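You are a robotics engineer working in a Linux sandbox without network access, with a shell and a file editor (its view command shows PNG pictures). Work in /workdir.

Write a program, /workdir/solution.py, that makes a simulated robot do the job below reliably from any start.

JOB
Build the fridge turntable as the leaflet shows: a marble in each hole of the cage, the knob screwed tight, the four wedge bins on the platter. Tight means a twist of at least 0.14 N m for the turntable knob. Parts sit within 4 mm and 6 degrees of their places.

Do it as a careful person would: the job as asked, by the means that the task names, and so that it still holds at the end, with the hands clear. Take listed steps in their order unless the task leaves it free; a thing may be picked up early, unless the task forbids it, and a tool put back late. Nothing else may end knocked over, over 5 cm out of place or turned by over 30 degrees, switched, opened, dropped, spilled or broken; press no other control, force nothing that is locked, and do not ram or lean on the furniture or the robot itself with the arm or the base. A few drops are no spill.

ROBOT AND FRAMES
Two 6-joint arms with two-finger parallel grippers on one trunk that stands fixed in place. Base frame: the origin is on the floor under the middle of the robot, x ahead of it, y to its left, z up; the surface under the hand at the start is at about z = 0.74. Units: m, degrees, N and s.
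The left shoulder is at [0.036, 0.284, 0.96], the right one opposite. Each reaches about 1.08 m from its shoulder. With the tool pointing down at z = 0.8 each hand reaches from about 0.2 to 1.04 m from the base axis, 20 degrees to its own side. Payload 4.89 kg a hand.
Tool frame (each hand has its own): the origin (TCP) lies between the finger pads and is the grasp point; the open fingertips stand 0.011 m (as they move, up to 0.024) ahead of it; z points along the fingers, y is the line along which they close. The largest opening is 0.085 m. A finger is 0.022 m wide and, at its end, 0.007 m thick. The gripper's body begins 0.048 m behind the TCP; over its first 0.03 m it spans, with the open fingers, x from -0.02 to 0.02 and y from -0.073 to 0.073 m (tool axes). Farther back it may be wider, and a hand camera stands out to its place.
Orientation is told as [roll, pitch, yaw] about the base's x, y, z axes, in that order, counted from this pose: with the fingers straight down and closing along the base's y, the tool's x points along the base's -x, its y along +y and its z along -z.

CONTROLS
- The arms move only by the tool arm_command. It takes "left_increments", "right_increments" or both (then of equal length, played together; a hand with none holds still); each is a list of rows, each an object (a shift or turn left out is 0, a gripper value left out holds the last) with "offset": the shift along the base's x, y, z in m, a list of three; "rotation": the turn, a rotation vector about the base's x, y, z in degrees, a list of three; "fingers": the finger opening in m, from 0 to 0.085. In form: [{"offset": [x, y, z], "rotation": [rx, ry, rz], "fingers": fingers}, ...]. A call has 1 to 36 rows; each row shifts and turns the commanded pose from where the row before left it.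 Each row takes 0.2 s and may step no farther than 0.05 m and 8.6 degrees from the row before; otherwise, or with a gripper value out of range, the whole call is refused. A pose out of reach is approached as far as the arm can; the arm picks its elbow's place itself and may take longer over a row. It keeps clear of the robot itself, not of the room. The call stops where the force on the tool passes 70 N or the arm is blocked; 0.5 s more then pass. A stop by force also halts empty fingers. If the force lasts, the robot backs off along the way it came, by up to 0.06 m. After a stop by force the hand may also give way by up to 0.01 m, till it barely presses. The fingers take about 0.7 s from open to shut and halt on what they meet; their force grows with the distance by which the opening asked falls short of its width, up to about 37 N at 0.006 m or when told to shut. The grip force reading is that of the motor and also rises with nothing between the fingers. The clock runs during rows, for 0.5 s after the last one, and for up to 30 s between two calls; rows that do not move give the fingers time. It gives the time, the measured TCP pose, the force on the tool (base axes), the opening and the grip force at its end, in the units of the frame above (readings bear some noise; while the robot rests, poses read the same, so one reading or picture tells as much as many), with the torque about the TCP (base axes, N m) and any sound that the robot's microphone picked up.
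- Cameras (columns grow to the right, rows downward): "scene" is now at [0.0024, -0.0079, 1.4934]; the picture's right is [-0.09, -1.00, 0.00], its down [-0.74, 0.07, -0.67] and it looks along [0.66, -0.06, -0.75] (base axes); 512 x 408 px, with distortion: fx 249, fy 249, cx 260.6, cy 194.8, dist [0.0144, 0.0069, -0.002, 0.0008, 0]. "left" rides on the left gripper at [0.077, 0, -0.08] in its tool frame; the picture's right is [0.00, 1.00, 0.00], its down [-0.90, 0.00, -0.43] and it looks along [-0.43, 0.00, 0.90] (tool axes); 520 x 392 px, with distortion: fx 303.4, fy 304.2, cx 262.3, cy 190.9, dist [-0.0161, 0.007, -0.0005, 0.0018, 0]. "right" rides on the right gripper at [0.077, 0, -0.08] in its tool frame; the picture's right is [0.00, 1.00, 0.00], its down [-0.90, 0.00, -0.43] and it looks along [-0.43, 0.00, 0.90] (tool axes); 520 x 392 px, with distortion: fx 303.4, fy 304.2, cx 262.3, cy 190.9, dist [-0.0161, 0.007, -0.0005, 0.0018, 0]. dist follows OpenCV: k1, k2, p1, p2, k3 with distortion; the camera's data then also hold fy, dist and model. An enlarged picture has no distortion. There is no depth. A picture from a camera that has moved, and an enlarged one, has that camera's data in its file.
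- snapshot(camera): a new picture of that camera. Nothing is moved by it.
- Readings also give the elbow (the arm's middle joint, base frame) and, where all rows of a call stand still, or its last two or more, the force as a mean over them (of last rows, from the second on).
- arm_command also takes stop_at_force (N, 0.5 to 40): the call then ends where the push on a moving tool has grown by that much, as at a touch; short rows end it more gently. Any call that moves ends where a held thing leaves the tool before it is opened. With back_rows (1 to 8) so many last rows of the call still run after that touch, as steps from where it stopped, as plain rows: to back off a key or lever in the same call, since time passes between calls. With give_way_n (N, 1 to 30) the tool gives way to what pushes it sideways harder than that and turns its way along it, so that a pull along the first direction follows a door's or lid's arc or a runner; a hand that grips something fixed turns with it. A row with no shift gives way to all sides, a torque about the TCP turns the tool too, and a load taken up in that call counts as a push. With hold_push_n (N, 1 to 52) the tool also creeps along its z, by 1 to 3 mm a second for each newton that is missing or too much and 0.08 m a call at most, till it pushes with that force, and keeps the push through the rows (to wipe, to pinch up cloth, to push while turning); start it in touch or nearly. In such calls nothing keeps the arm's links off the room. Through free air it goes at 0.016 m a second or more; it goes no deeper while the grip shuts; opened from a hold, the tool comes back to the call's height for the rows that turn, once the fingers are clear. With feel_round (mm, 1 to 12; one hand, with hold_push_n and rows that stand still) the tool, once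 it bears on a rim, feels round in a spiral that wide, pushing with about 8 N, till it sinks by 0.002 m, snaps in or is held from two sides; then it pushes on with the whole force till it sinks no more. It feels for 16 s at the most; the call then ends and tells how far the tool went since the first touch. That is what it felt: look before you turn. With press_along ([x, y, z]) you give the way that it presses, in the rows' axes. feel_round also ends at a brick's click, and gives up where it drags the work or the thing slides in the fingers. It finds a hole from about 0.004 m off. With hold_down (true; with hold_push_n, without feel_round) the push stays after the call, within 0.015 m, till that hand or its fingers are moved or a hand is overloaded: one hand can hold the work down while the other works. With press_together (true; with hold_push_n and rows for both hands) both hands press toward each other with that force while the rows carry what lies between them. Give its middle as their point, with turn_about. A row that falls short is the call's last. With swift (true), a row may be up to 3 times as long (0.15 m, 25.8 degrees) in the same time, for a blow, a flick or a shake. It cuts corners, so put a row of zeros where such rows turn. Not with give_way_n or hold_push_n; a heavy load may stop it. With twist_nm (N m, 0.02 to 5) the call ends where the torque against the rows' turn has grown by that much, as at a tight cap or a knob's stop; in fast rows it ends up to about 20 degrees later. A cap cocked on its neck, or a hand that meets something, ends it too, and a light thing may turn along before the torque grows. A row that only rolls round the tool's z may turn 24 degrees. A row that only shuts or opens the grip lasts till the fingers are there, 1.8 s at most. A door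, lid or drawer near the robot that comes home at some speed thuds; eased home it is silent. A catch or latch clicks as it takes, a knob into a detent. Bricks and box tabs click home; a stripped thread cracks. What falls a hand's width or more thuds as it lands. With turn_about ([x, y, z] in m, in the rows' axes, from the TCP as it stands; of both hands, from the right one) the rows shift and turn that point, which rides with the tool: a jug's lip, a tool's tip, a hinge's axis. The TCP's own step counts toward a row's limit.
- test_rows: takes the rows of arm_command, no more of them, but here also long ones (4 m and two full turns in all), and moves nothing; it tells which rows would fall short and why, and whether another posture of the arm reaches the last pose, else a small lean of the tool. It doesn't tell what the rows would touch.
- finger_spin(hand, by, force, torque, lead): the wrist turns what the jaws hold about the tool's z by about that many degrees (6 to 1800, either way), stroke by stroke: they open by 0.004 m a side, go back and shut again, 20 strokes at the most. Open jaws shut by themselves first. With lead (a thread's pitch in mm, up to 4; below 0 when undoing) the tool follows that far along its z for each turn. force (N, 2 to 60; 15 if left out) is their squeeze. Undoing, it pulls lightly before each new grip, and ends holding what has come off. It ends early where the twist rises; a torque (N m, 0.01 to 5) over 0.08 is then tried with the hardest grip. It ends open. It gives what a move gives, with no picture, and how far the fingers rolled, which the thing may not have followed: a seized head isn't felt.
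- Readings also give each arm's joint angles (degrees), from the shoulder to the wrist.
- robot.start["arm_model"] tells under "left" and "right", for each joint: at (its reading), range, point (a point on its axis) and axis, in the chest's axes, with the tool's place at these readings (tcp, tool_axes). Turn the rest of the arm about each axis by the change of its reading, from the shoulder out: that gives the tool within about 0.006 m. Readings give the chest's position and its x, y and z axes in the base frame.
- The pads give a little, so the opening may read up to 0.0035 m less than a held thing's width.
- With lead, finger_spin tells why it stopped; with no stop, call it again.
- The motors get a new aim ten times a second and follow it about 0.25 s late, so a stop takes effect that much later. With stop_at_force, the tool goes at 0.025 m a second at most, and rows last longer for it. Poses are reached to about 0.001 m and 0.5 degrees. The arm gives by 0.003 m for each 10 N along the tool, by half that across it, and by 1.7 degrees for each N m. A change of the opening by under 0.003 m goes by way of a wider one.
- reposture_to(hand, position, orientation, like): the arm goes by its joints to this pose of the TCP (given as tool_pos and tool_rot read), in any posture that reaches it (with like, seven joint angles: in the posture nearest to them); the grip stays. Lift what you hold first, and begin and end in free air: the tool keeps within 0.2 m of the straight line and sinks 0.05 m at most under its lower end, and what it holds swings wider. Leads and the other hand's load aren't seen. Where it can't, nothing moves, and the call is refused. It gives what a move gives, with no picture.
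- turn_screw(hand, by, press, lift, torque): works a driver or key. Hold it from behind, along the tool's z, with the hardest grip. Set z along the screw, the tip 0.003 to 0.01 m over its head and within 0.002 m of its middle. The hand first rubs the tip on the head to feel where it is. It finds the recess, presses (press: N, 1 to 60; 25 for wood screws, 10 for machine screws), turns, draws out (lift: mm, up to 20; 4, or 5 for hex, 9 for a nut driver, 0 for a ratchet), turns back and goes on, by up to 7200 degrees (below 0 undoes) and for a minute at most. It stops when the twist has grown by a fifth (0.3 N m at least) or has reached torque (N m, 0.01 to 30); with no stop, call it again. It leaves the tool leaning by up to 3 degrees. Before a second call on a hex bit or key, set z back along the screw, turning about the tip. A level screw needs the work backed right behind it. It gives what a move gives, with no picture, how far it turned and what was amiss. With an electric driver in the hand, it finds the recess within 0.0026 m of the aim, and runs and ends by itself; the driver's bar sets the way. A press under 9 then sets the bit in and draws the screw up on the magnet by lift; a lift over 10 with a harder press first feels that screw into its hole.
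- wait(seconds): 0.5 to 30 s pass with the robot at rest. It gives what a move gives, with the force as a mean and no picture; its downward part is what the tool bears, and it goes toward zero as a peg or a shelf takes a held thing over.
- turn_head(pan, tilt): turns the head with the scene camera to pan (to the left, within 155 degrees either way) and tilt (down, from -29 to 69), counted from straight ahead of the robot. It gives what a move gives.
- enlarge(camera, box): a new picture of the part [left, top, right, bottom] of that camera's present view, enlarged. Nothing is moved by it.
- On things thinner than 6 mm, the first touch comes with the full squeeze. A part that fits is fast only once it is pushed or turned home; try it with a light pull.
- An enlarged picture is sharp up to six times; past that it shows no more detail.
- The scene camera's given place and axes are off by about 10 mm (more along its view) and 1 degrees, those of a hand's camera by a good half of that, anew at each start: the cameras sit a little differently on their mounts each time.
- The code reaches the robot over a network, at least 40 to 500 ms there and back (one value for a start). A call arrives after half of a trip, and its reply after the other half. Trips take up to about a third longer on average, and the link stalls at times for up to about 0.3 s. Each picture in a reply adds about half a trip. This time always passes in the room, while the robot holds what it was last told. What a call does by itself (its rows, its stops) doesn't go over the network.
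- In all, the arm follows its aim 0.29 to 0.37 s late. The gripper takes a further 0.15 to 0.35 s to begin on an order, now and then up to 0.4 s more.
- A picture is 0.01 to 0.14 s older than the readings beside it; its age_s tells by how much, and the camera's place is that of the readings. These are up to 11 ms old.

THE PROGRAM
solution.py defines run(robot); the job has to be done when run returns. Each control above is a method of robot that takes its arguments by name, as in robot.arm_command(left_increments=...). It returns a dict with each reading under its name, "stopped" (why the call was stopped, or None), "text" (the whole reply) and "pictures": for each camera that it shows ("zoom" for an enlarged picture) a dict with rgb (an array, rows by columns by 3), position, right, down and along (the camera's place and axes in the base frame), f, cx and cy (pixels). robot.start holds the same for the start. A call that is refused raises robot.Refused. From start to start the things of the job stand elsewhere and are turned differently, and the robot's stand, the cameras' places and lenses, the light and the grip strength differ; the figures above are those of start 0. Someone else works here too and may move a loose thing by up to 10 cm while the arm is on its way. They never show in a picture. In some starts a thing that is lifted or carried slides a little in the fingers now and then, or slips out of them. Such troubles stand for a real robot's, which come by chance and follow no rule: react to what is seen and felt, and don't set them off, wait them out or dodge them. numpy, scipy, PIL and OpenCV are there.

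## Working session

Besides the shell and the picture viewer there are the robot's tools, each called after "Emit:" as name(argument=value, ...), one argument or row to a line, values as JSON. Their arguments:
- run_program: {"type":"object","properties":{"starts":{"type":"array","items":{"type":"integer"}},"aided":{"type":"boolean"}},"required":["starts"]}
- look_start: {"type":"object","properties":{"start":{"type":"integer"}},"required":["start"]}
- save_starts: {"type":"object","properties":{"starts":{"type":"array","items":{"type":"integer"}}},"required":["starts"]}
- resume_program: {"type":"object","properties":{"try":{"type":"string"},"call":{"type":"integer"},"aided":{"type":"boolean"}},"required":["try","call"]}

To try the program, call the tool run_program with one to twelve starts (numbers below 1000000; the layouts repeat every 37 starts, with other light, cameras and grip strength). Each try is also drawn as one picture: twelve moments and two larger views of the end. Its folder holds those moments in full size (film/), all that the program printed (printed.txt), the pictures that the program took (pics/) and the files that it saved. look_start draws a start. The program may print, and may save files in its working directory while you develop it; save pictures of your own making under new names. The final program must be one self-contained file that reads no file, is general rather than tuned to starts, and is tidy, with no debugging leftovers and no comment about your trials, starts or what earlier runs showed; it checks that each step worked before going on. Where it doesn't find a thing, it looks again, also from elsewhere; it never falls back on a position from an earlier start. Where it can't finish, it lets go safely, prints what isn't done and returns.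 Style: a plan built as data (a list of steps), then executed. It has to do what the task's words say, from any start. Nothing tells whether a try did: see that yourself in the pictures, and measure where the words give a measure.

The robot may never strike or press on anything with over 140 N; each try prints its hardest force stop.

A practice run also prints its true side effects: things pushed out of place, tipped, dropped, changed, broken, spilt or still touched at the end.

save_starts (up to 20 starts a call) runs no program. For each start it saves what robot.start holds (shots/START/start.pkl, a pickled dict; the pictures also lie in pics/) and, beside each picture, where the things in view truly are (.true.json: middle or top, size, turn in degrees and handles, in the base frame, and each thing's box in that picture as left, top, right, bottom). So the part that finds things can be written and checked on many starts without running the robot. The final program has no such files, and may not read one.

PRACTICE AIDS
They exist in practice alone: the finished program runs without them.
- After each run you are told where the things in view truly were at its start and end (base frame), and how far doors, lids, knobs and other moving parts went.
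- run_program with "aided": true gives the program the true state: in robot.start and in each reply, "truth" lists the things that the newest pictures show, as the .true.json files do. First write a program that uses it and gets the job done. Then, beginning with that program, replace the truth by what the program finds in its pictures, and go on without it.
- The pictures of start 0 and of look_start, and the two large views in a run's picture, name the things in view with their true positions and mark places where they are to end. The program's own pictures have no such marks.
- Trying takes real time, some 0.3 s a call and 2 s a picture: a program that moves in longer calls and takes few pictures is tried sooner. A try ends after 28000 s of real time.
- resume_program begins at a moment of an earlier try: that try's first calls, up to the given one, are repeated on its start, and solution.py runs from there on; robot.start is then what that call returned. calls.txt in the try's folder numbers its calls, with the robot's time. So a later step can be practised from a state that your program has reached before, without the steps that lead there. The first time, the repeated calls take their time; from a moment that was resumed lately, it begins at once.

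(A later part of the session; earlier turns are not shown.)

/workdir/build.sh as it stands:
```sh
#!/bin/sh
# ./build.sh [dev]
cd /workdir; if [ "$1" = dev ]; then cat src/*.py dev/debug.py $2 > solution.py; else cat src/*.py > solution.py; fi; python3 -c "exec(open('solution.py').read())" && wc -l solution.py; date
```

```bash
cd /workdir && cat dev/debug.py && cat dev/t12.py && cat dev/inject.py && cat dev/mkresume.py && sed -n 288,300p src/60_job.py
```

```text
# ===== development wrapper
import pickle as _pk, builtins as _bi, traceback as _tb, time as _time
np.set_printoptions(precision=1,suppress=True,linewidth=200)
_NAMES={'turntable base':'base','marble cage':'cage','marble':'marble','turntable platter':'platter','spacer':'spacer','wedge bin':'bin','turntable knob':'knob','marble board':'board','turntable leaflet':'leaflet'}
_S=dict(n=0,pics=0,clock=0,truth=None,fits=[],lines=[],short=[],states={},builder=None)
def _log(*a):
    _S['lines'].append('[%d %.0fs] '%(_S['n'],_S['clock'])+' '.join(map(str,a)))
def print(*a):
    _log('##',*a)
    if not str(a[0]).startswith('done'): _S['short'].append('[%d] '%_S['n']+' '.join(map(str,a))[:110].strip())
class _Robot:
    def __init__(s,r): s.r=r; s.start=r.start; s.Refused=r.Refused
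    def __getattr__(s,k):
        def f(**kw):
            r=getattr(s.r,k)(**kw); _S['n']+=1; _S['clock']=r.get('clock',_S['clock'])
            if r.get('pictures'):
                _S['pics']+=1; _S['truth']=r.get('truth')
                for p in r['pictures'].values(): p['ord']=_S['pics']; p['truth']=r.get('truth')
            else:
                extra=[l[:130] for l in r['text'].split('\n') if not l.startswith(('left_','right_','chest','head','clock','left joints','right joints','waited'))]
                h=kw.get('hand') or ('left' if 'left_increments' in kw else 'right')
                opts={a:b for a,b in kw.items() if 'incr' not in a}
                if k!='wait' and (extra or opts) or any('sound' in l or 'heard' in l for l in extra): _log('   ',k,h,opts,r[h+'_tool_pos'],r[h+'_tool_rot'],'F',r[h+'_force'],'Tz',r[h+'_ft_torque'][2],'w',r[h+'_width'],extra)
                _S.setdefault('all',[]).append('[%d] %s %s %s w%s J%s %s'%(_S['n'],k,r[h+'_tool_pos'],r[h+'_tool_rot'],r[h+'_width'],r[h+'_joint angles'],[l for l in r['text'].split('\n') if not l.startswith(('left','right','chest','head','clock'))]))
            return r
        return f
_vi=View.__init__
def _vinit(s,p,*a,**k): _vi(s,p,*a,**k); s.ord=p.get('ord'); s.truth=p.get('truth')
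View.__init__=_vinit
_fit=fit
def fit(view,thing,spans,frame=None,rows=None):
    name,guess=thing.kind,thing.pose
    p,s=_fit(view,thing,spans,frame,rows)
    c=KINDS[name].corners; mid=(c.min(0)+c.max(0))/2; m=apply(p,mid); e=''
    T=[t for t in view.truth or [] if _NAMES.get(t['name'])==name]
    if T:
        t=min(T,key=lambda t:np.linalg.norm(t['centre']-m)); e='ERR %s truetilt %s'%((m-t['centre'])*1000,t['tilt'])+(' yawerr %.1f'%wrap(bearing(p[:3,0])-t['yaw'],KINDS[name].period) if KINDS[name].period else '')
    who=[f.name for f in _tb.extract_stack()[-3:-1]]
    _log('  fit#%d'%len(_S['fits']),'/'.join(who),name,'q %.2f'%s,'at',m*1000,'moved',(m-apply(guess,mid))*1000,'tilt %.1f yaw %.1f col %.2f'%(tilt_of(p),bearing(p[:3,0]),view.colour_share(Thing(name,p))),e)
    _S['fits'].append(dict(ord=view.ord,cam=view.pose.copy(),tone=view.table_tone,clear=np.packbits(view.clear),name=name,guess=guess,spans=spans,frame=frame,rows=None if rows is None else rows.astype('f4'),pose=p,q=s,truth=view.truth,who=who))
    return p,s
_fs=fit_silhouette
def fit_silhouette(views,name,known,point):
    p,s=_fs(views,name,known,point); c=apply(p,KINDS[name].corners); m=(c.min(0)+c.max(0))/2; e=''
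    T=[t for v in views for t in v.truth or [] if _NAMES.get(t['name'])==name]
    if T:
        t=min(T,key=lambda t:np.linalg.norm(t['centre']-m)); e='ERR %s truetilt %s yaw %s'%((m-t['centre'])*1000,t['tilt'],t['yaw'])
    _log('  SIL#%d'%len(_S['fits']),name,'q %.2f'%s,'at',m*1000,'tilt %.1f yaw %.1f'%(tilt_of(p),bearing(p[:3,0])),e)
    for v in views: _S['fits'].append(dict(ord=v.ord,cam=v.pose.copy(),tone=v.table_tone,clear=np.packbits(v.clear),name=name,guess=p,spans=None,frame=None,rows=None,pose=p,q=s,truth=v.truth,who=['sil','sil'],known=[(t.kind,t.pose,t.fitted) for t in known],point=point))
    return p,s
_pa=patches
def patches(views,name,*a):
    r=_pa(views,name,*a); _log('  patches',name,'pic',views[0].ord,[(p[:2]*1000).round().tolist() for p in r]); return r
_sm=solve_mount
def solve_mount(v,p):
    r=_sm(v,p); _log('  mount',r[0][:3]*1000,r[0][3:].round(2).tolist(),r[1][:3,3]*1000,round(r[2],2),len(v)); return r
_ti=Bench.take_in
def _take_in(s,views):
    _ti(s,views); _log('  things pic',views[0].ord,' '.join('%s(%.0f,%.0f)'%(t.kind[:3],*t.middle[:2]*1000) for t in s.things if not t.fitted))
    _S['fits'].append(dict(ord=views[0].ord,cam=views[0].pose.copy(),tone=views[0].table_tone,clear=np.packbits(views[0].clear),name=None,things=[(t.kind,t.pose) for t in s.things],truth=views[0].truth))
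Bench.take_in=_take_in
_tk=Builder.take
def _take(s,thing,grip):
    arm,tool,opening=grip.arm,grip.tool,grip.opening
    _log('  take',arm.name,thing.kind,thing.middle*1000,'lean %.0f'%(180-tilt_of(tool)),'posture %.3f %.0f'%arm.posture(tool)[:2],'open',opening,'gap %.1f'%(1000*clearance(apply(tool,hand_points(opening)),s.without(thing))))
    _tk(s,thing,grip); _log('  taken w',arm.opening)
Builder.take=_take
_is=Builder.has_marbles
def _hm(s,c):
    r=_is(s,c); _log('  marbles',len(s.fitted('marble')),_S.get('cs',[])[-8:]); return r
for _st in PLAN:
    if _st.is_done is _is: _st.is_done=_hm
_cs=View.colour_share
def _csh(s,t):
    r=_cs(s,t); _S.setdefault('cs',[]).append(round(float(r),2)); return r
View.colour_share=_csh
_run=run
def run(robot):
    t0=_time.process_time()
    try: _run(_Robot(robot))
    except Exception: _log(_tb.format_exc()); _S['short'].append(_tb.format_exc()[-150:])
    open('moves.txt','w').write('\n'.join(_S.get('all',[]))+'\n'); open('log.txt','w').write('\n'.join(_S['lines'])+'\n'); _pk.dump(_S['fits'],open('fits.pkl','wb'))
    _bi.print(' | '.join(_S['short']),'| pics',_S['pics'],'cpu %.0f'%(_time.process_time()-t0))
# smoke test of rescue() with a fake robot that obeys and pictures from run 015
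exec(open('/workdir/dev/lib.py').read())
exec(open('/workdir/dev/debug.py').read()); print=_bi.print
class R:
    start=pickle.load(open('/workdir/shots/8/start.pkl','rb')); Refused=KeyError
F=load_fits('015_start8'); f=[f for f in F if f['name'] and f['who'][1]=='follow_turntable'][-2]
b=Builder(R); b.learn_table(View(R.start['pictures']['scene']))
X=(0.65,0.012)
g=[g for g in F if g['name'] is None][-1]
b.things=[Thing(k,p,k in('base','cage','platter','marble')) for k,p in g['things']]
def command(s,rows,**o):
    p=s.pose; r=dict(s.reading)
    for row in rows:
        assert np.linalg.norm(row.get('offset',0))<=0.05 and np.linalg.norm(row.get('rotation',0))<=8.6
        p[:3,3]+=row.get('offset',(0,0,0)); p[:3,:3]=turn(*row.get('rotation',(0,0,0)))[:3,:3]@p[:3,:3]
        if 'fingers' in row: r[s.name+'_width']=max(row['fingers'],0.028)
    r[s.name+'_tool_pos']=p[:3,3]; r[s.name+'_tool_rot']=Rotation.from_matrix((p@FINGERS_DOWN)[:3,:3]).as_euler('xyz',degrees=True); s.reading=r
    print(s.name,len(rows),o,p[:3,3]*1000,r[s.name+'_tool_rot'])
Arm.command=command; Arm.rest=lambda s:None
for a in b.arms: a.mount_error=np.zeros(6)
b.view=lambda *a:view_of(f)
_fs2=fit_silhouette
def fit_silhouette(v,n,k,p):
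    r=_fs2(v,n,k,p); print('SIL',p,r[0][:3,3],r[1]); return shift(.67,-.016,.784)@turn(x=21)@shift(z=-.006),0.9
b.busy=b.arms[1]; b.busy.focus=np.array([.66,.005,.87])
b.find_turntable=lambda:sys.exit('\n'.join(_S['lines']))
b.rescue('spacer')

# ===== fault injection (development only)
SEED=0
_rng=None
_DROP=dict(cage=0.5,marble=0.12,platter=0.5,spacer=0.8,knob=0.9,bin=0.4)
_flag={'drop':False,'step':None,'dropped':set()}
_co=carry_out
def carry_out(b,step):
    global _rng
    if _rng is None: _rng=np.random.default_rng(int(abs(sum(b.robot.start['left_tool_pos'])+sum(b.robot.start['left_force']))*1e4)+SEED)
    _flag['step']=step.title; return _co(b,step)
_ca=Builder.carry
def _carry(s,arm,*a,**k):
    if _flag['step'] not in _flag['dropped']:
        _flag['dropped'].add(_flag['step']); _flag['drop']=_rng.random()<_DROP[arm.load.kind]; _flag['k']=int(_rng.integers(5,30))
    return _ca(s,arm,*a,**k)
Builder.carry=_carry
_cm=Arm.command
def _command(s,rows,**o):
    if _flag['drop'] and s.load and not o and _flag['k']>=len(rows) and len(rows)==36: _flag['k']-=36
    elif _flag['drop'] and s.load and not o:
        _flag['drop']=False; k=_flag['k'] if _flag['k']<len(rows) else int(_rng.integers(len(rows)//2,len(rows))); kind=s.load.kind
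        rows=[dict(r) for r in (rows+[{}]*6)[:k+6]]; rows[k]['fingers']=KINDS[kind].width+0.01; rows[k+3]['fingers']=0.0
        at=s.pose[:3,3]+np.sum([r.get('offset',(0,0,0)) for r in rows[:k+1]],axis=0)
        if len(rows)>36: _cm(s,rows[:-36]); rows=rows[-36:]
        r=_cm(s,rows)
        s.robot.wait(seconds=4); T=s.robot.snapshot(camera='scene').get('truth') or []
        _log('## INJECT',kind,'row',k,'at',at*1000,'v',np.array(rows[k].get('offset',(0,0,0)))*5000,[(t['centre'],t['tilt']) for t in T if _NAMES.get(t['name'])==kind])
        return r
    return _cm(s,rows,**o)
Arm.command=_command
# mkresume.py RUN "step title" -> dev/res.py : restores what the builder knew when that step began
exec(open('/workdir/dev/lib.py').read())
import re,base64,zlib
run,title=sys.argv[1:3]; n=int(run.split('start')[1])
class R: start=pickle.load(open(f'/workdir/shots/{n}/start.pkl','rb'))
L=open(f'/workdir/runs/{run}/log.txt').read(); idx=[s.title for s in PLAN].index(title)
L=L[:L.index('done: '+PLAN[idx-1].title)]; last=int(re.findall(r'fit#(\d+)',L)[-1]); print('step begins after call',L.split('\n')[-1])
F=load_fits(run)[:last+1]; b=Builder(R); b.learn_table(View(R.start['pictures']['scene']))
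errs={}
for f in F:
    v=view_of(f) if f['name'] is None else None
    if v:
        d=inverse(v.told_pose)@v.pose; who=min(b.table_tones,key=lambda k:np.abs(b.table_tones[k]-f['tone']).sum()+10*((k=='scene')!=(v.eye[2]>1.4)))
        errs[who]=np.r_[d[:3,3],Rotation.from_matrix(d[:3,:3]).as_rotvec(True)]; b.table_tones[who]=f['tone']; things=f['things']
seated={f['name']:f['pose'] for f in F if f['name'] and f['who']==['is_seated','sits'] and f['spans'][0]==0.005 and f['q']>0.5}
table=seated['cage'][2,3]-SEAT['cage']
T=[(k,p,False) for k,p in things if k not in seated and k not in('base','marble')]+[('base',shift(*seated['cage'][:2,3],table),True)]+[(k,p,True) for k,p in seated.items()]
T+=[('marble',shift(*h),True) for h in apply(seated['cage'],HOLES+0.01*UP)]
S=dict(start=R.start,errs=errs,tones=b.table_tones,map=b.table_map,table=table,T=T,idx=idx)
open('/workdir/dev/res.py','w').write('''
import base64,zlib
_Z=_pk.loads(zlib.decompress(base64.b64decode(%r)))
_bi0=Builder.__init__
def _binit(s,robot):
    now=robot.start; robot.start=_Z['start']; _bi0(s,robot)
    for a in s.arms: a.reading=now; a.aim=a.pose; a.mount_error=_Z['errs'][a.name]; a.camera=a.camera@nudge(a.mount_error); a.focus=a.pose[:3,3]
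    s.head_error=_Z['errs']['scene']; s.table_tones=_Z['tones']; s.table_map=_Z['map']; s.table=_Z['table']; s.things=[Thing(*t) for t in _Z['T']]
Builder.__init__=_binit
PLAN=PLAN[_Z['idx']:_Z['idx']+%s]
'''%(base64.b64encode(zlib.compress(pickle.dumps(S))),sys.argv[3]))
        grip = min(filter(None, options), key=lambda grip: grip.cost)
        self.take(thing, grip)
        return self.put_down(grip.arm)

    def straddle(self, part):
        """Brings an open hand straight down round a part on the post."""
        arm, width = self.nearest_arm(self.axis), KINDS[part.kind].width
        lowest, contact, _ = ROUND_GRIPS[part.kind]
        grip = shift(z=part.origin[2] + contact) @ turn(z=arm.heading(self.axis)) @ pinch(width, contact - lowest, 0)
        self.travel(arm, shift(*self.axis[:2], HOVER) @ grip, width + 0.016)
        arm.rest()
        if not self.follow_turntable(arm, 0.004, 4):
            raise Setback("the turntable is no longer where it was seen")
```

```bash
cd /workdir && cp -r src dev/src_025 && ./build.sh dev && timeout 500 python3 dev/t12.py 2>&1 | tail -25; python3 -m pyflakes solution.py 2>&1 | head
```

```text
1899 solution.py
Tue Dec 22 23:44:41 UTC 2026
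right 11 {} [ 440. -580. 1080.] [  0.   0. -20.]
left 10 {} [ 712.5   10.7 1032.3] [-0.  16.   5.9]
left 22 {} [721.4  57.8 974.4] [   0.   -25.  -125.2]
left 21 {} [588.2  23.1 974.4] [ -0.  -25.  -25.2]
left 21 {} [ 645.5 -102.   974.4] [  0.  -25.   74.8]
SIL [ 0.7 -0.   0.8] [ 0.7 -0.   0.8] 0.8692307692307693
left 24 {} [660.9 -20.7 840.1] [ 10.4  -5.5 -62.7]
left 12 {'stop_at_force': 4.0} [668.  -20.7 805.8] [ 10.4  -5.5 -62.7]
left 1 {} [668.  -20.7 805.8] [ 10.4  -5.5 -62.7]
left 30 {} [ 598.  -176.6  798. ] [  0. -24. -60.]
left 19 {'stop_at_force': 4.0} [ 598.  -176.6  762. ] [  0. -24. -60.]
left 1 {} [ 598.  -176.6  762. ] [  0. -24. -60.]
left 9 {} [ 598.  -176.6  802. ] [  0. -24. -60.]
[0 0s]   things pic None lea(1020,-66) boa(792,0) bin(704,-420) bin(964,364) bin(510,-414) bin(776,238) kno(736,-190)
[0 0s]   patches spacer pic None [[677.0, -21.0], [544.0, 9.0]]
[0 0s]   SIL#1 spacer q 0.87 at [666.3 -12.6 806.4] tilt 78.0 yaw 58.2 ERR [-3.7  3.4 22.4] truetilt 21 yaw -94.0
[0 0s]   take left spacer [670. -16. 784.] lean 12 posture 0.604 -35 open 0.044 gap -9.9
[0 0s]   taken w 0.028
python3.13: No module named pyflakes
```

Emit:
run_program(
  starts=[261,85,117,265,41,46],
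)

```text
start 261: the program ran to its end; ended at 1256 s after 532 calls; force stops 0; side effects: none; picture: runs/025_start261/film.png
truly, at the start (base frame, m): turntable base middle [0.735, -0.1, 0.792], turned -90.0 degrees; marble cage middle [0.62, -0.315, 0.749], turned 2.0 degrees; marble middle [0.825, -0.284, 0.75], turned 107.0 degrees; marble middle [0.979, -0.075, 0.75], turned 106.0 degrees; marble middle [0.737, -0.269, 0.75], turned -9.0 degrees; marble middle [0.574, -0.174, 0.75], turned 175.0 degrees; marble middle [0.883, -0.222, 0.75], turned 113.0 degrees; marble middle [0.904, 0.224, 0.75], turned 147.0 degrees; marble middle [0.927, -0.283, 0.75], turned 157.0 degrees; marble middle [0.97, -0.174, 0.75], turned 58.0 degrees; turntable platter middle [0.703, 0.148, 0.765], turned 15.0 degrees; spacer middle [0.976, -0.342, 0.746], turned -149.0 degrees; wedge bin middle [0.66, -0.536, 0.767], turned 109.0 degrees; wedge bin middle [0.906, -0.509, 0.767], turned 172.0 degrees; wedge bin middle [0.925, 0.078, 0.767], turned -90.0 degrees; wedge bin middle [0.838, 0.362, 0.767], turned -168.0 degrees
truly, at the end (base frame, m): turntable platter middle [0.735, -0.1, 0.795], turned 1.0 degrees; spacer middle [0.735, -0.1, 0.826], turned -125.0 degrees; wedge bin middle [0.789, -0.155, 0.801], turned -89.0 degrees; wedge bin middle [0.682, -0.155, 0.801], turned -179.0 degrees; wedge bin middle [0.789, -0.045, 0.801], turned 0.0 degrees; wedge bin middle [0.682, -0.046, 0.801], turned 91.0 degrees; turntable knob middle [0.735, -0.1, 0.848], turned 84.0 degrees
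[345] setback: the spacer is no longer where it was seen | pics 157 cpu 173

start 85: the program ran to its end; ended at 1231 s after 530 calls; force stops 0; side effects: none; picture: runs/025_start85/film.png
truly, at the start (base frame, m): turntable base middle [0.635, -0.05, 0.792], turned -90.0 degrees; marble cage middle [0.561, -0.247, 0.749], turned 8.0 degrees; marble middle [0.859, 0.013, 0.75], turned 86.0 degrees; marble middle [0.873, -0.137, 0.75], turned -180.0 degrees; marble middle [0.776, -0.147, 0.759], turned 1.0 degrees; marble middle [0.774, -0.278, 0.75], turned -163.0 degrees; marble middle [0.511, -0.048, 0.75], turned 122.0 degrees; marble middle [0.73, -0.257, 0.75], turned 105.0 degrees; marble middle [0.934, 0.091, 0.75], turned 122.0 degrees; marble middle [0.814, -0.005, 0.759], turned 148.0 degrees; turntable platter middle [0.616, 0.209, 0.765], turned -18.0 degrees; spacer middle [0.859, -0.239, 0.746], turned -141.0 degrees; wedge bin middle [0.422, -0.424, 0.767], turned -37.0 degrees; wedge bin middle [0.61, -0.418, 0.767], turned 50.0 degrees; wedge bin middle [0.826, 0.151, 0.767], turned -90.0 degrees; wedge bin middle [0.88, 0.303, 0.767], turned 85.0 degrees
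truly, at the end (base frame, m): turntable platter middle [0.635, -0.05, 0.795], turned -52.0 degrees; spacer middle [0.635, -0.05, 0.826], turned -134.0 degrees; wedge bin middle [0.558, -0.04, 0.801], turned 127.0 degrees; wedge bin middle [0.711, -0.06, 0.801], turned -50.0 degrees; wedge bin middle [0.625, -0.127, 0.801], turned -143.0 degrees; wedge bin middle [0.643, 0.026, 0.801], turned 38.0 degrees; turntable knob middle [0.635, -0.05, 0.848], turned 172.0 degrees
[408] setback: the bin does not go down into its quarter | pics 147 cpu 183

start 117: the program ran to its end; ended at 1312 s after 581 calls; force stops 0; side effects: none; picture: runs/025_start117/film.png
truly, at the start (base frame, m): turntable base middle [0.556, -0.002, 0.792], turned -83.0 degrees; marble cage middle [0.616, -0.191, 0.749], turned -91.0 degrees; marble middle [0.86, 0.095, 0.75], turned 73.0 degrees; marble middle [0.774, -0.105, 0.75], turned -179.0 degrees; marble middle [0.726, 0.084, 0.759], turned -121.0 degrees; marble middle [0.688, 0.027, 0.75], turned 22.0 degrees; marble middle [0.731, -0.079, 0.75], turned -140.0 degrees; marble middle [0.819, -0.108, 0.75], turned -115.0 degrees; marble middle [0.832, -0.211, 0.75], turned 23.0 degrees; turntable platter middle [0.547, 0.267, 0.765], turned -163.0 degrees; spacer middle [0.78, -0.159, 0.746], turned 77.0 degrees; wedge bin middle [0.48, -0.367, 0.767], turned -59.0 degrees; wedge bin middle [0.666, -0.345, 0.767], turned -103.0 degrees; wedge bin middle [0.833, 0.226, 0.767], turned 157.0 degrees; wedge bin middle [0.779, 0.379, 0.767], turned -112.0 degrees; turntable knob middle [0.837, -0.302, 0.755], turned 12.0 degrees
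truly, at the end (base frame, m): turntable platter middle [0.555, -0.001, 0.795], turned 158.0 degrees; spacer middle [0.555, -0.001, 0.826], turned 86.0 degrees; wedge bin middle [0.485, -0.031, 0.801], turned 158.0 degrees; wedge bin middle [0.585, -0.072, 0.801], turned -113.0 degrees; wedge bin middle [0.628, 0.029, 0.801], turned -22.0 degrees; wedge bin middle [0.526, 0.069, 0.801], turned 68.0 degrees; turntable knob middle [0.556, -0.002, 0.848], turned -178.0 degrees
[302] setback: the platter is no longer where it was seen | [456] setback: the bin does not go down into its quarter | pics 168 cpu 200

start 265: the program ran to its end; ended at 1151 s after 467 calls; force stops 0; side effects: none; picture: runs/025_start265/film.png
truly, at the start (base frame, m): turntable base middle [0.556, -0.002, 0.792], turned -83.0 degrees; marble cage middle [0.616, -0.191, 0.749], turned -91.0 degrees; marble middle [0.86, 0.095, 0.75], turned 73.0 degrees; marble middle [0.774, -0.106, 0.75], turned -179.0 degrees; marble middle [0.726, 0.084, 0.759], turned -121.0 degrees; marble middle [0.688, 0.026, 0.75], turned 22.0 degrees; marble middle [0.731, -0.079, 0.75], turned -140.0 degrees; marble middle [0.819, -0.108, 0.75], turned -115.0 degrees; marble middle [0.832, -0.211, 0.75], turned 23.0 degrees; turntable platter middle [0.547, 0.267, 0.765], turned -163.0 degrees; spacer middle [0.78, -0.159, 0.746], turned 77.0 degrees; wedge bin middle [0.48, -0.367, 0.767], turned -59.0 degrees; wedge bin middle [0.666, -0.346, 0.767], turned -103.0 degrees; wedge bin middle [0.833, 0.226, 0.767], turned 157.0 degrees; wedge bin middle [0.779, 0.379, 0.767], turned -112.0 degrees; turntable knob middle [0.837, -0.302, 0.755], turned 12.0 degrees
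truly, at the end (base frame, m): turntable platter middle [0.556, -0.002, 0.795], turned 165.0 degrees; spacer middle [0.556, -0.002, 0.826], turned 91.0 degrees; wedge bin middle [0.595, -0.068, 0.801], turned -105.0 degrees; wedge bin middle [0.623, 0.036, 0.801], turned -15.0 degrees; wedge bin middle [0.488, -0.039, 0.801], turned 165.0 degrees; wedge bin middle [0.519, 0.066, 0.801], turned 75.0 degrees; turntable knob middle [0.556, -0.002, 0.848], turned -168.0 degrees
 | pics 130 cpu 177

start 41: the program ran to its end; ended at 1296 s after 479 calls; force stops 0; side effects: none; picture: runs/025_start41/film.png
truly, at the start (base frame, m): turntable base middle [0.645, 0.032, 0.792], turned -93.0 degrees; marble cage middle [0.614, -0.163, 0.749], turned -94.0 degrees; marble middle [0.802, -0.055, 0.75], turned 89.0 degrees; marble middle [0.776, 0.266, 0.75], turned -180.0 degrees; marble middle [0.826, 0.166, 0.75], turned 134.0 degrees; marble middle [0.841, -0.106, 0.75], turned -93.0 degrees; marble middle [0.81, -0.226, 0.75], turned 159.0 degrees; marble middle [0.522, 0.102, 0.75], turned -155.0 degrees; marble middle [0.803, -0.106, 0.75], turned -99.0 degrees; turntable platter middle [0.505, 0.35, 0.765], turned 77.0 degrees; spacer middle [0.876, 0.012, 0.746], turned 103.0 degrees; wedge bin middle [0.629, -0.369, 0.767], turned 0.0 degrees; wedge bin middle [0.867, -0.327, 0.767], turned 84.0 degrees; wedge bin middle [0.903, 0.28, 0.767], turned -129.0 degrees; wedge bin middle [0.937, 0.446, 0.767], turned 30.0 degrees; turntable knob middle [0.461, -0.232, 0.755], turned -92.0 degrees
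truly, at the end (base frame, m): turntable platter middle [0.645, 0.032, 0.795], turned 43.0 degrees; spacer middle [0.645, 0.032, 0.826], turned 100.0 degrees; wedge bin middle [0.721, 0.03, 0.801], turned -46.0 degrees; wedge bin middle [0.643, -0.045, 0.801], turned -138.0 degrees; wedge bin middle [0.568, 0.035, 0.801], turned 133.0 degrees; wedge bin middle [0.647, 0.11, 0.801], turned 43.0 degrees; turntable knob middle [0.645, 0.032, 0.848], turned 75.0 degrees
 | pics 130 cpu 167

start 46: the program ran to its end; ended at 1288 s after 519 calls; force stops 0; side effects: none; picture: runs/025_start46/film.png
truly, at the start (base frame, m): turntable base middle [0.636, -0.016, 0.792], turned -93.0 degrees; marble cage middle [0.615, -0.268, 0.749], turned -76.0 degrees; marble middle [0.757, 0.062, 0.75], turned -145.0 degrees; marble middle [0.921, 0.091, 0.75], turned -92.0 degrees; marble middle [0.811, -0.258, 0.75], turned -152.0 degrees; marble middle [0.827, -0.178, 0.75], turned -180.0 degrees; marble middle [0.801, -0.057, 0.759], turned -95.0 degrees; marble middle [0.71, -0.14, 0.75], turned 128.0 degrees; marble middle [0.818, -0.218, 0.75], turned 77.0 degrees; marble middle [0.592, -0.139, 0.75], turned 10.0 degrees; turntable platter middle [0.605, 0.327, 0.765], turned 149.0 degrees; spacer middle [0.764, -0.182, 0.746], turned -105.0 degrees; wedge bin middle [0.433, -0.43, 0.767], turned 177.0 degrees; wedge bin middle [0.769, -0.445, 0.767], turned -9.0 degrees; wedge bin middle [0.931, 0.188, 0.767], turned 28.0 degrees; wedge bin middle [1.012, 0.334, 0.767], turned -12.0 degrees
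truly, at the end (base frame, m): turntable platter middle [0.636, -0.015, 0.795], turned 104.0 degrees; spacer middle [0.636, -0.015, 0.826], turned -90.0 degrees; wedge bin middle [0.597, -0.083, 0.801], turned -166.0 degrees; wedge bin middle [0.702, -0.053, 0.801], turned -75.0 degrees; wedge bin middle [0.675, 0.051, 0.801], turned 14.0 degrees; wedge bin middle [0.568, 0.024, 0.801], turned 105.0 degrees; turntable knob middle [0.636, -0.016, 0.848], turned 71.0 degrees
[304] setback: the platter is no longer where it was seen | pics 151 cpu 184
```

```bash
cd /workdir; cat dev/lg.sh; dev/lg.sh 025_start85 372 450 210
```

```text
#!/bin/sh
# lg.sh run from to
awk -v a=$2 -v b=$3 '{n=substr($1,2)+0; if(n>=a&&n<=b) print}' /workdir/runs/$1/log.txt | sed "s/'stop_at_force'/saf/; s/\[\"stopped in row.*the force on the tool changed.*/TOUCH/; s/arm_command//; s/  */ /g; s/ [0-9]*s\]/]/; s/truetilt/tt/" | cut -c1-${4:-200}
[374] fit#125 is_seated/sits knob q 0.97 at [635.1 -49.7 847.5] moved [-0.4 1.2 0. ] tilt 0.0 yaw -7.7 col 0.92 
[374] fit#126 is_seated/sits knob q 0.97 at [635.2 -48.7 846.9] moved [ 0.1 1. -0.7] tilt 0.0 yaw -7.7 col 0.92 
[374] ## done: knob screwed tight
[377] things pic 111 lea(1016,-232) boa(785,-74) bin(826,150) bin(880,304) bin(422,-424) bin(612,-418)
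[378] fit#128 inspect/measure bin q 0.99 at [ 422.9 -423.8 767.3] moved [0.9 0.2 0.5] tilt 0.0 yaw -37.2 col 1.00 
[378] take right bin [ 422.9 -423.8 767.3] lean 0 posture 0.276 -62 open 0.02 gap 30.0
[381] fit#129 take/measure bin q 0.83 at [ 422.6 -423.9 767.3] moved [-0.3 -0.1 -0. ] tilt 0.0 yaw -37.1 col 0.82 
[384] right {saf: 4.0} [0.4485, -0.4206, 0.7928] [0.4, 0.1, -82.1] F [0.9, -0.9, 0.1] Tz -0.02 w 0.0204 []
[385] taken w 0.004
[388] fit#130 carry/check_hold bin q 0.78 at [728. -52.6 837.2] moved [-0.2 -0.4 -0.3] tilt 0.6 yaw -45.7 col 0.76 
[392] right {saf: 4.0} [0.738, -0.0512, 0.8348] [-0.4, 0.5, -90.5] F [0.0, 0.7, 0.8] Tz 0.0 w 0.0041 TOUCH
[395] right {saf: 4.0} [0.7391, -0.0529, 0.8353] [-0.1, -0.1, -90.5] F [-0.4, -0.3, 0.0] Tz -0.04 w 0.0041 TOUCH
[398] right {saf: 4.0} [0.7389, -0.0485, 0.835] [-0.3, 0.1, -90.5] F [-0.2, 0.2, 1.5] Tz -0.04 w 0.0041 TOUCH
[402] right {saf: 4.0} [0.7417, -0.0514, 0.8416] [0.2, -0.4, -90.5] F [0.6, 0.4, 2.2] Tz 0.0 w 0.0041 TOUCH
[407] right {saf: 4.0} [0.7366, -0.0502, 0.8347] [-0.4, 0.5, -90.5] F [0.4, -0.4, 0.1] Tz -0.01 w 0.0041 TOUCH
[408] ## setback: the bin does not go down into its quarter
[411] right {saf: 4.0} [0.4849, 0.1859, 0.7929] [-0.2, -0.5, 74.9] F [0.7, 0.0, 1.2] Tz 0.0 w 0.0041 TOUCH
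[416] fit#131 attempt/has_bins platter q 0.66 at [634.6 -49.6 794.5] moved [-0.9 1.3 0. ] tilt 0.0 yaw -46.4 col 0.88 
[419] fit#132 find_turntable/follow_turntable base q 0.59 at [638.1 -49.5 791. ] moved [2.6 1.4 0. ] tilt 0.0 yaw -7.1 col 0.88 
[422] fit#133 find_turntable/follow_turntable base q 0.93 at [635.4 -50.8 791. ] moved [-2.7 -1.3 0. ] tilt 0.0 yaw -7.3 col 0.70 
[425] fit#134 attempt/has_bins platter q 0.83 at [634.9 -49.6 794.5] moved [ 0.3 -0.2 0. ] tilt 0.0 yaw -53.3 col 0.88 
[429] things pic 119 lea(1016,-232) boa(785,-74) bin(826,150) bin(880,304) bin(612,-418) bin(510,180)
[430] fit#136 locate/measure bin q 1.00 at [510.1 179.5 767.2] moved [ 0.1 -0.5 0.4] tilt 0.0 yaw 120.0 col 1.00 
[430] patches bin pic 119 []
[438] things pic 122 lea(1018,-232) boa(782,-74) bin(824,152) bin(610,-420) bin(878,304) bin(510,178)
[441] things pic 128 lea(1018,-232) boa(782,-74) bin(824,152) bin(878,304) bin(510,178) bin(610,-418)
[442] fit#139 inspect/measure bin q 0.96 at [ 610.2 -417.8 767.2] moved [0.2 0.2 0.4] tilt 0.0 yaw 49.9 col 1.00 
[442] take right bin [ 610.2 -417.8 767.2] lean 0 posture 0.438 16 open 0.02 gap 30.0
[445] fit#140 take/measure bin q 0.92 at [ 610. -418. 767.4] moved [-0.2 -0.3 0.2] tilt 0.0 yaw 49.9 col 0.82 
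[447] right {saf: 4.0} [0.6075, -0.3905, 0.7929] [-0.2, 0.3, 5.1] F [-0.1, 0.9, 0.6] Tz -0.02 w 0.0196 []
[448] taken w 0.004
```

```bash
cd /workdir && dev/lg.sh 025_start117 420 500 210; grep -c leant runs/025_*/moves.txt
```

```text
[423] fit#144 is_seated/sits knob q 0.96 at [555.9 -1.2 847.7] moved [-0.7 0.2 0. ] tilt 0.0 yaw 1.8 col 0.92 
[423] fit#145 is_seated/sits knob q 0.95 at [555.8 -2.4 846.8] moved [-0.1 -1.2 -0.8] tilt 0.0 yaw 1.8 col 0.92 
[423] ## done: knob screwed tight
[426] things pic 132 lea(1014,-90) boa(756,48) bin(832,226) bin(780,378) bin(480,-366) bin(666,-346)
[427] fit#147 inspect/measure bin q 0.99 at [ 480.6 -367.2 767.5] moved [ 0.6 -1.2 0.5] tilt 0.0 yaw -58.7 col 1.00 
[427] take right bin [ 480.6 -367.2 767.5] lean 0 posture 0.337 88 open 0.02 gap 30.0
[430] fit#148 take/measure bin q 0.81 at [ 480.8 -367.1 767.4] moved [ 0.2 0.1 -0.1] tilt 0.0 yaw -58.8 col 0.91 
[433] right {saf: 4.0} [0.5067, -0.3735, 0.7933] [-0.2, 0.0, 76.3] F [-0.2, 0.1, 1.0] Tz -0.05 w 0.0204 []
[434] taken w 0.004
[437] fit#149 carry/check_hold bin q 0.94 at [604.7 -84. 837.6] moved [ 0.7 -0.6 -0.1] tilt 0.3 yaw -103.9 col 0.86 
[440] right {saf: 4.0} [0.6091, -0.0902, 0.8355] [0.1, -0.1, 30.5] F [0.0, 0.0, 0.7] Tz 0.0 w 0.0042 TOUCH
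[445] right {saf: 4.0} [0.6072, -0.0912, 0.8362] [-0.4, 0.4, 30.5] F [-0.2, 0.3, 0.8] Tz -0.03 w 0.0042 TOUCH
[449] right {saf: 4.0} [0.6108, -0.0887, 0.8358] [-0.2, 0.3, 30.6] F [-0.4, 0.5, 1.6] Tz -0.02 w 0.0042 TOUCH
[452] right {saf: 4.0} [0.6097, -0.0927, 0.8418] [-0.2, 0.1, 30.6] F [-0.7, 0.2, 2.4] Tz 0.0 w 0.0042 TOUCH
[455] right {saf: 4.0} [0.6078, -0.088, 0.8356] [-0.1, 0.1, 30.6] F [-1.0, 0.5, 2.1] Tz 0.01 w 0.0042 TOUCH
[456] ## setback: the bin does not go down into its quarter
[459] right {saf: 4.0} [0.4541, -0.2764, 0.7933] [-0.1, 0.1, -75.4] F [-0.1, 0.8, 0.6] Tz 0.01 w 0.0042 TOUCH
[464] fit#150 attempt/has_bins platter q 0.89 at [555.2 -1.5 794.7] moved [-1.4 -0.1 0. ] tilt 0.0 yaw -21.8 col 0.90 
[467] fit#151 find_turntable/follow_turntable base q 0.66 at [557. -1.7 791.2] moved [ 0.4 -0.2 0. ] tilt 0.0 yaw 0.5 col 0.92 
[470] fit#152 find_turntable/follow_turntable base q 0.94 at [556.5 -1.1 791.2] moved [-0.4 0.5 0. ] tilt 0.0 yaw 0.5 col 0.67 
[473] fit#153 attempt/has_bins platter q 0.87 at [555.3 -1.5 794.7] moved [ 0.2 -0.3 0. ] tilt 0.0 yaw -21.8 col 0.90 
[476] things pic 140 lea(1014,-90) boa(756,48) bin(832,226) bin(780,378) bin(480,-270) bin(668,-346)
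[477] fit#155 locate/measure bin q 1.00 at [ 479.8 -269.5 767.7] moved [-0.2 0.5 0.8] tilt 0.0 yaw 149.6 col 1.00 
[477] patches bin pic 140 []
[485] things pic 143 lea(1014,-90) boa(756,48) bin(830,228) bin(666,-350) bin(776,382) bin(482,-270)
[488] things pic 149 lea(1014,-90) boa(756,48) bin(830,228) bin(776,382) bin(482,-270) bin(666,-346)
[489] fit#158 inspect/measure bin q 0.99 at [ 666.2 -345.4 767.3] moved [0.2 0.6 0.4] tilt 0.0 yaw -102.4 col 1.00 
[489] take right bin [ 666.2 -345.4 767.3] lean 0 posture 0.514 40 open 0.02 gap 30.0
[492] fit#159 take/measure bin q 0.88 at [ 666.1 -345.6 767.4] moved [-0.1 -0.2 0.1] tilt 0.0 yaw -102.5 col 0.89 
[495] right {saf: 4.0} [0.6805, -0.3682, 0.7931] [0.3, 0.2, 32.8] F [0.6, -0.3, -0.4] Tz 0.0 w 0.0197 []
[496] taken w 0.004
[499] fit#160 carry/check_hold bin q 0.97 at [593.2 -89.1 838. ] moved [ 0.3 -0.6 -0.1] tilt 1.0 yaw -111.1 col 0.83 
runs/025_start117/moves.txt:0
runs/025_start261/moves.txt:0
runs/025_start265/moves.txt:0
runs/025_start41/moves.txt:0
runs/025_start46/moves.txt:0
runs/025_start85/moves.txt:0
```

```bash
cd /workdir && for s in 85 117 261 265 41 46; do echo == $s; grep -E "platter q|follow_turntable|done: (platter|spacer|knob)" runs/025_start$s/log.txt | awk '/is_seated.sits platter/{f=1} f' | head -12 | sed 's/  */ /g' | cut -c1-170; done
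```

```text
== 85
[316 607s] fit#108 is_seated/sits platter q 0.93 at [634.6 -50. 794.5] moved [-0.2 -0.5 0. ] tilt 0.0 yaw -45.1 col 1.00 
[316 607s] fit#109 is_seated/sits platter q 0.93 at [634.6 -50. 794.9] moved [-0. -0. 0.4] tilt 0.1 yaw -45.1 col 1.00 
[316 607s] ## done: platter on the marbles
[331 648s] fit#114 carry/follow_turntable base q 0.84 at [635.1 -50.5 791. ] moved [ 0.5 -0.6 0. ] tilt 0.0 yaw -0.1 col 0.97 
[338 662s] ## done: spacer on the post
[352 690s] fit#121 carry/follow_turntable base q 0.90 at [635.5 -50.8 791. ] moved [ 0.3 -0.3 0. ] tilt 0.0 yaw -0.4 col 0.94 
[360 717s] ## done: knob on the thread
[363 720s] fit#124 straddle/follow_turntable base q 0.88 at [635.5 -50.9 791. ] moved [ 0.1 -0.1 0. ] tilt 0.0 yaw -0.4 col 0.85 
[374 878s] ## done: knob screwed tight
[416 988s] fit#131 attempt/has_bins platter q 0.66 at [634.6 -49.6 794.5] moved [-0.9 1.3 0. ] tilt 0.0 yaw -46.4 col 0.88 
[419 992s] fit#132 find_turntable/follow_turntable base q 0.59 at [638.1 -49.5 791. ] moved [2.6 1.4 0. ] tilt 0.0 yaw -7.1 col 0.88 
[422 996s] fit#133 find_turntable/follow_turntable base q 0.93 at [635.4 -50.8 791. ] moved [-2.7 -1.3 0. ] tilt 0.0 yaw -7.3 col 0.70 
== 117
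[305 579s] fit#108 is_seated/sits platter q 0.11 at [557.1 -1.3 794.7] moved [1.2 1.6 0. ] tilt 0.0 yaw 3.3 col 0.02 
[305 579s] fit#109 is_seated/sits platter q 0.13 at [556.6 -1.1 790.3] moved [-0.5 0.2 -4.4] tilt 1.3 yaw 3.5 col 0.03 
[308 584s] fit#110 find_turntable/follow_turntable base q 0.97 at [555.3 -2.8 791.2] moved [-0.6 0.1 0. ] tilt 0.0 yaw -0.0 col 0.06 
[311 588s] fit#111 find_turntable/follow_turntable base q 0.92 at [555.8 -2.7 791.2] moved [0.5 0.1 0. ] tilt 0.0 yaw -0.0 col 0.04 
[314 590s] fit#112 is_seated/sits platter q 0.10 at [557.2 -1.5 794.7] moved [1.4 1.3 0. ] tilt 0.0 yaw 3.5 col 0.02 
[314 590s] fit#113 is_seated/sits platter q 0.13 at [556.4 -2.2 787. ] moved [-0.8 -0.8 -7.7] tilt 2.5 yaw 4.1 col 0.03 
[318 596s] fit#115 locate/measure platter q 0.89 at [597. 296. 764.7] moved [ 1. -0. 0.] tilt 0.0 yaw 13.7 col 1.00 
[328 615s] SIL#116 platter q 0.99 at [597.1 295.7 765.2] tilt 0.7 yaw 84.0 
[344 645s] fit#124 inspect/measure platter q 0.88 at [597. 295.7 764.7] moved [ 1. -0.3 0. ] tilt 0.0 yaw 13.7 col 1.00 
[347 650s] fit#125 take/measure platter q 0.86 at [597.2 295.8 764.7] moved [0.2 0. 0. ] tilt 0.0 yaw 13.7 col 1.00 
[354 673s] fit#126 carry/check_hold platter q 0.75 at [555.1 -2.6 882.2] moved [-0.4 -0.7 0.2] tilt 0.1 yaw -14.9 col 0.83 
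[363 697s] fit#127 is_seated/sits platter q 0.88 at [556.3 -2.4 794.7] moved [ 0.2 -0.1 0. ] tilt 0.0 yaw -14.9 col 1.00 
== 261
[337 683s] fit#114 is_seated/sits platter q 0.93 at [ 734.8 -101. 794.6] moved [0.1 0. 0. ] tilt 0.0 yaw 0.2 col 1.00 
[337 683s] fit#115 is_seated/sits platter q 0.92 at [ 734.8 -100.9 794.8] moved [-0. 0.1 0.2] tilt 0.2 yaw 0.2 col 1.00 
[337 683s] ## done: platter on the marbles
[351 710s] fit#121 find_turntable/follow_turntable base q 0.76 at [ 734.1 -101.4 791.1] moved [-0.7 -0.5 0. ] tilt 0.0 yaw 0.1 col 1.00 
[354 714s] fit#122 find_turntable/follow_turntable base q 0.92 at [ 734.2 -100.9 791.1] moved [0.1 0.5 0. ] tilt 0.0 yaw 0.1 col 1.00 
[393 788s] fit#136 carry/follow_turntable base q 0.84 at [ 734.3 -100.8 791.1] moved [0.1 0.1 0. ] tilt 0.0 yaw 0.1 col 0.96 
[401 804s] ## done: spacer on the post
[417 840s] fit#143 carry/follow_turntable base q 0.89 at [ 734. -100.5 791.1] moved [-0.3 0.3 0. ] tilt 0.0 yaw 0.1 col 0.89 
[426 868s] ## done: knob on the thread
[429 872s] fit#146 straddle/follow_turntable base q 0.93 at [ 734.6 -100.8 791.1] moved [ 0.6 -0.3 0. ] tilt 0.0 yaw 0.5 col 0.86 
[438 1026s] ## done: knob screwed tight
[463 1083s] fit#155 attempt/has_bins platter q 0.86 at [ 734.9 -100.6 794.6] moved [0.3 0.2 0. ] tilt 0.0 yaw 0.8 col 0.70 
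== 265
[313 632s] fit#109 is_seated/sits platter q 0.92 at [556.8 -1.5 795.2] moved [ 0.5 -0.3 0. ] tilt 0.0 yaw -15.0 col 1.00 
[313 632s] fit#110 is_seated/sits platter q 0.92 at [556.8 -1.5 795.3] moved [0.1 0. 0.1] tilt 0.2 yaw -15.0 col 1.00 
[313 632s] ## done: platter on the marbles
[329 674s] fit#115 carry/follow_turntable base q 0.86 at [556.1 -1.7 791.7] moved [-0.7 -0.2 0. ] tilt 0.0 yaw 0.2 col 0.97 
[336 688s] ## done: spacer on the post
[351 723s] fit#122 carry/follow_turntable base q 0.94 at [556.5 -1.8 791.7] moved [ 0.4 -0.1 0. ] tilt 0.0 yaw 0.4 col 0.94 
[360 752s] ## done: knob on the thread
[363 755s] fit#125 straddle/follow_turntable base q 0.94 at [556.4 -1.7 791.7] moved [-0.2 0.1 0. ] tilt 0.0 yaw 0.4 col 0.83 
[370 910s] ## done: knob screwed tight
[394 961s] fit#134 attempt/has_bins platter q 0.83 at [556.3 -2.2 795.2] moved [-0.1 -0.5 0. ] tilt 0.0 yaw -15.4 col 0.64 
[417 1018s] fit#143 attempt/has_bins platter q 0.85 at [556. -1.7 795.2] moved [-0.2 0.5 0. ] tilt 0.0 yaw -15.3 col 0.58 
[442 1082s] fit#154 attempt/has_bins platter q 0.77 at [556.6 -1.9 795.2] moved [ 0.5 -0.2 0. ] tilt 0.0 yaw -15.5 col 0.31 
== 41
[315 715s] fit#106 is_seated/sits platter q 0.92 at [644.6 32. 795. ] moved [1.3 0.2 0. ] tilt 0.0 yaw 45.2 col 1.00 
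[315 715s] fit#107 is_seated/sits platter q 0.93 at [644.6 32. 794.6] moved [-0. 0. -0.4] tilt 0.1 yaw 45.2 col 1.00 
[315 715s] ## done: platter on the marbles
[329 751s] fit#113 carry/follow_turntable base q 0.78 at [644.5 32.3 791.5] moved [-0.1 0.3 0. ] tilt 0.0 yaw 0.0 col 1.00 
[338 772s] ## done: spacer on the post
[354 815s] fit#120 carry/follow_turntable base q 0.81 at [644.3 31.7 791.5] moved [-0.3 -0.6 0. ] tilt 0.0 yaw -0.4 col 0.94 
[364 847s] ## done: knob on the thread
[368 859s] fit#123 straddle/follow_turntable base q 0.88 at [644.3 31.9 791.5] moved [0. 0.2 0. ] tilt 0.0 yaw -0.2 col 0.85 
[376 1015s] ## done: knob screwed tight
[401 1085s] fit#132 attempt/has_bins platter q 0.80 at [644.6 31. 795. ] moved [ 0.3 -0.9 0. ] tilt 0.0 yaw 43.3 col 0.76 
[426 1148s] fit#141 attempt/has_bins platter q 0.75 at [644.6 31.9 795. ] moved [-0. 0.9 0. ] tilt 0.0 yaw 43.0 col 0.51 
[453 1222s] fit#152 attempt/has_bins platter q 0.82 at [644.5 32.7 795. ] moved [-0.1 0.8 0. ] tilt 0.0 yaw 43.4 col 0.24 
== 46
[307 632s] fit#106 is_seated/sits platter q 0.13 at [637.8 -14.7 795.2] moved [1.9 2. 0. ] tilt 0.0 yaw 20.5 col 0.03 
[307 632s] fit#107 is_seated/sits platter q 0.15 at [638.2 -15.1 793. ] moved [ 0.4 -0.4 -2.3] tilt 0.2 yaw 20.9 col 0.04 
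[310 639s] fit#108 find_turntable/follow_turntable base q 0.84 at [635.6 -16.4 791.7] moved [-0.2 0.2 0. ] tilt 0.0 yaw -0.0 col 0.04 
[313 643s] fit#109 find_turntable/follow_turntable base q 0.91 at [635.9 -16.3 791.7] moved [0.3 0.1 0. ] tilt 0.0 yaw 0.0 col 0.05 
[316 646s] fit#110 is_seated/sits platter q 0.14 at [637.3 -14.3 795.2] moved [1.4 2. 0. ] tilt 0.0 yaw 19.2 col 0.04 
[316 646s] fit#111 is_seated/sits platter q 0.15 at [637.6 -15.7 789.5] moved [ 0.4 -1.4 -5.7] tilt 2.2 yaw 19.2 col 0.03 
[320 654s] fit#113 locate/measure platter q 0.92 at [571. 384. 765.2] moved [1. 0. 0.] tilt 0.0 yaw -33.3 col 1.00 
[330 675s] SIL#114 platter q 0.99 at [571.3 384. 765.4] tilt 0.7 yaw -135.6 
[346 709s] fit#122 inspect/measure platter q 0.88 at [571.4 384.2 765.2] moved [1.4 0.2 0. ] tilt 0.0 yaw -33.3 col 1.00 
[349 715s] fit#123 take/measure platter q 0.78 at [571.1 384. 765.2] moved [-0.3 -0.2 0. ] tilt 0.0 yaw -33.3 col 0.98 
[355 740s] fit#124 carry/check_hold platter q 0.80 at [636.1 -15.4 882.5] moved [ 0.4 0.2 -0. ] tilt 0.1 yaw -74.9 col 0.87 
[364 766s] fit#125 is_seated/sits platter q 0.90 at [636. -16.2 795.2] moved [-0.3 -0.2 0. ] tilt 0.0 yaw 14.7 col 1.00 
```

```bash
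cd /workdir && diff <(sed -n '/def quarters/,/def empty_hands/p' dev/src_014/60_job.py) <(sed -n '/def quarters/,/def empty_hands/p' src/60_job.py); diff dev/src_014/90_plan.py src/90_plan.py
```

```text
15,18c15,23
<         arm.lower(0.028)
<         if self.over_seat(arm.held) > 0.003:
<             raise Setback("the bin does not go down into its quarter")
<         self.let_go(arm)
---
>         above, axes = arm.pose, arm.held.pose[:3, :2]
>         for sidestep in SIDESTEPS:
>             arm.settle(shift(*axes @ sidestep) @ above)
>             arm.lower(0.028)
>             if self.over_seat(arm.held) < 0.004:
>                 self.let_go(arm)
>                 return
>             arm.rise(above[2, 3] - arm.pose[2, 3])
>         raise Setback("the bin does not go down into its quarter")
8a9,10
>     part: str = None            # what it carries
>     rests_on: "Step" = None     # an earlier step that a failed attempt may undo
10a13,15
> MARBLE_STEPS = [Step(f"marble {n} in the cage", Builder.set_marble, Builder.has_marbles, (n,), "marble")
>                 for n in range(1, 9)]
> KNOB_STEP = Step("knob on the thread", Builder.start_knob, Builder.knob_is_on, (), "knob")
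12,14c17,20
<     Step("find the parts", Builder.get_bearings, Builder.has_bearings),
<     Step("cage on the post", Builder.slide_on_post, Builder.is_seated, ("cage",)),
<     *(Step(f"marble {n} in the cage", Builder.set_marble, Builder.has_marbles, (n,)) for n in range(1, 9)),
---
>     Step("parts found", Builder.get_bearings, Builder.has_bearings),
>     Step("cage on the post", Builder.slide_on_post, Builder.is_seated, ("cage",), "cage"),
>     Step("both hand cameras calibrated", Builder.ready_both, Builder.are_ready),
>     *MARBLE_STEPS,
16,20c22,26
<     Step("platter on the marbles", Builder.slide_on_post, Builder.is_seated, ("platter",)),
<     Step("spacer on the post", Builder.slide_on_post, Builder.is_seated, ("spacer",)),
<     Step("knob on the thread", Builder.start_knob, Builder.knob_is_on),
<     Step("knob screwed tight", Builder.tighten_knob, Builder.knob_is_tight),
<     *(Step(f"bin {n} on the platter", Builder.set_bin, Builder.has_bins, (n,)) for n in range(1, 5)),
---
>     Step("platter on the marbles", Builder.slide_on_post, Builder.is_seated, ("platter",), "platter", MARBLE_STEPS[-1]),
>     Step("spacer on the post", Builder.slide_on_post, Builder.is_seated, ("spacer",), "spacer"),
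>     KNOB_STEP,
>     Step("knob screwed tight", Builder.tighten_knob, Builder.knob_is_tight, rests_on=KNOB_STEP),
>     *(Step(f"bin {n} on the platter", Builder.set_bin, Builder.has_bins, (n,), "bin") for n in range(1, 5)),
33a40,43
> def holds(builder, step):
>     return attempt(builder, step.is_done, *step.arguments)
> 
> 
38,40c48
<         if attempt(builder, step.is_done, *step.arguments):
<             return True
<         if attempt(builder, Builder.find_turntable) and attempt(builder, step.is_done, *step.arguments):
---
>         if holds(builder, step) or attempt(builder, Builder.find_turntable) and holds(builder, step):
41a50,51
>         if step.part:
>             attempt(builder, Builder.rescue, step.part)
42a53,54
>         if step.rests_on and not holds(builder, step.rests_on) and not carry_out(builder, step.rests_on):
>             break
54c66
<         attempt(builder, Builder.park, arm)
---
>         attempt(builder, Builder.withdraw, arm)
```

```bash
cd /workdir && for s in 85 117 261 265 41 46; do echo == $s; grep -E "finger_spin" runs/025_start$s/moves.txt | sed 's/  */ /g; s/J\[[^]]*\]//' | cut -c1-520; done; ls runs/025_start85; cat runs/025_start85/*.json 2>/dev/null | head -50
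```

```text
== 85
[369] finger_spin [0.6349, -0.0502, 0.8732] [0.2, -0.2, -128.3] w0.052  ['fingers rolled: 1050.0', 'strokes: 7']
[370] finger_spin [0.6349, -0.0497, 0.8717] [0.0, -0.2, 1.8] w0.052  ['fingers rolled: 825.0', 'strokes: 7', 'stopped: the twist at the wrist rose to the torque asked for']
== 117
[418] finger_spin [0.5557, -0.0018, 0.8707] [0.0, 0.0, -122.3] w0.0514  ['fingers rolled: 1050.0', 'strokes: 7']
[419] finger_spin [0.5556, -0.0016, 0.8701] [-0.3, 0.1, 12.9] w0.0519  ['fingers rolled: 794.0', 'strokes: 7', 'stopped: the twist at the wrist rose to the torque asked for']
== 261
[433] finger_spin [0.7355, -0.1001, 0.8731] [0.2, 0.4, -134.5] w0.0525  ['fingers rolled: 1050.0', 'strokes: 7']
[434] finger_spin [0.7346, -0.0996, 0.872] [-0.6, -0.2, -7.3] w0.0531  ['fingers rolled: 824.0', 'strokes: 7', 'stopped: the twist at the wrist rose to the torque asked for']
== 265
[365] finger_spin [0.5558, -0.0023, 0.8744] [0.1, 0.1, -121.5] w0.0531  ['fingers rolled: 1050.0', 'strokes: 7']
[366] finger_spin [0.5567, -0.0021, 0.8742] [0.3, 0.0, 12.9] w0.0531  ['fingers rolled: 818.0', 'strokes: 7', 'stopped: the twist at the wrist rose to the torque asked for']
== 41
[371] finger_spin [0.6443, 0.0322, 0.874] [1.0, -0.1, -172.7] w0.0518  ['fingers rolled: 1050.0', 'strokes: 7']
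[372] finger_spin [0.6453, 0.0316, 0.8735] [-0.7, -0.7, -42.4] w0.0525  ['fingers rolled: 819.0', 'strokes: 7', 'stopped: the twist at the wrist rose to the torque asked for']
== 46
[416] finger_spin [0.6361, -0.0158, 0.8732] [-0.6, -0.1, -126.5] w0.0525  ['fingers rolled: 1050.0', 'strokes: 7']
[417] finger_spin [0.6366, -0.0163, 0.8721] [0.6, 0.4, -4.6] w0.0532  ['fingers rolled: 821.0', 'strokes: 7', 'stopped: the twist at the wrist rose to the torque asked for']
calls.txt
film
film.png
fits.pkl
log.txt
moves.txt
pics
printed.txt
solution.py
```

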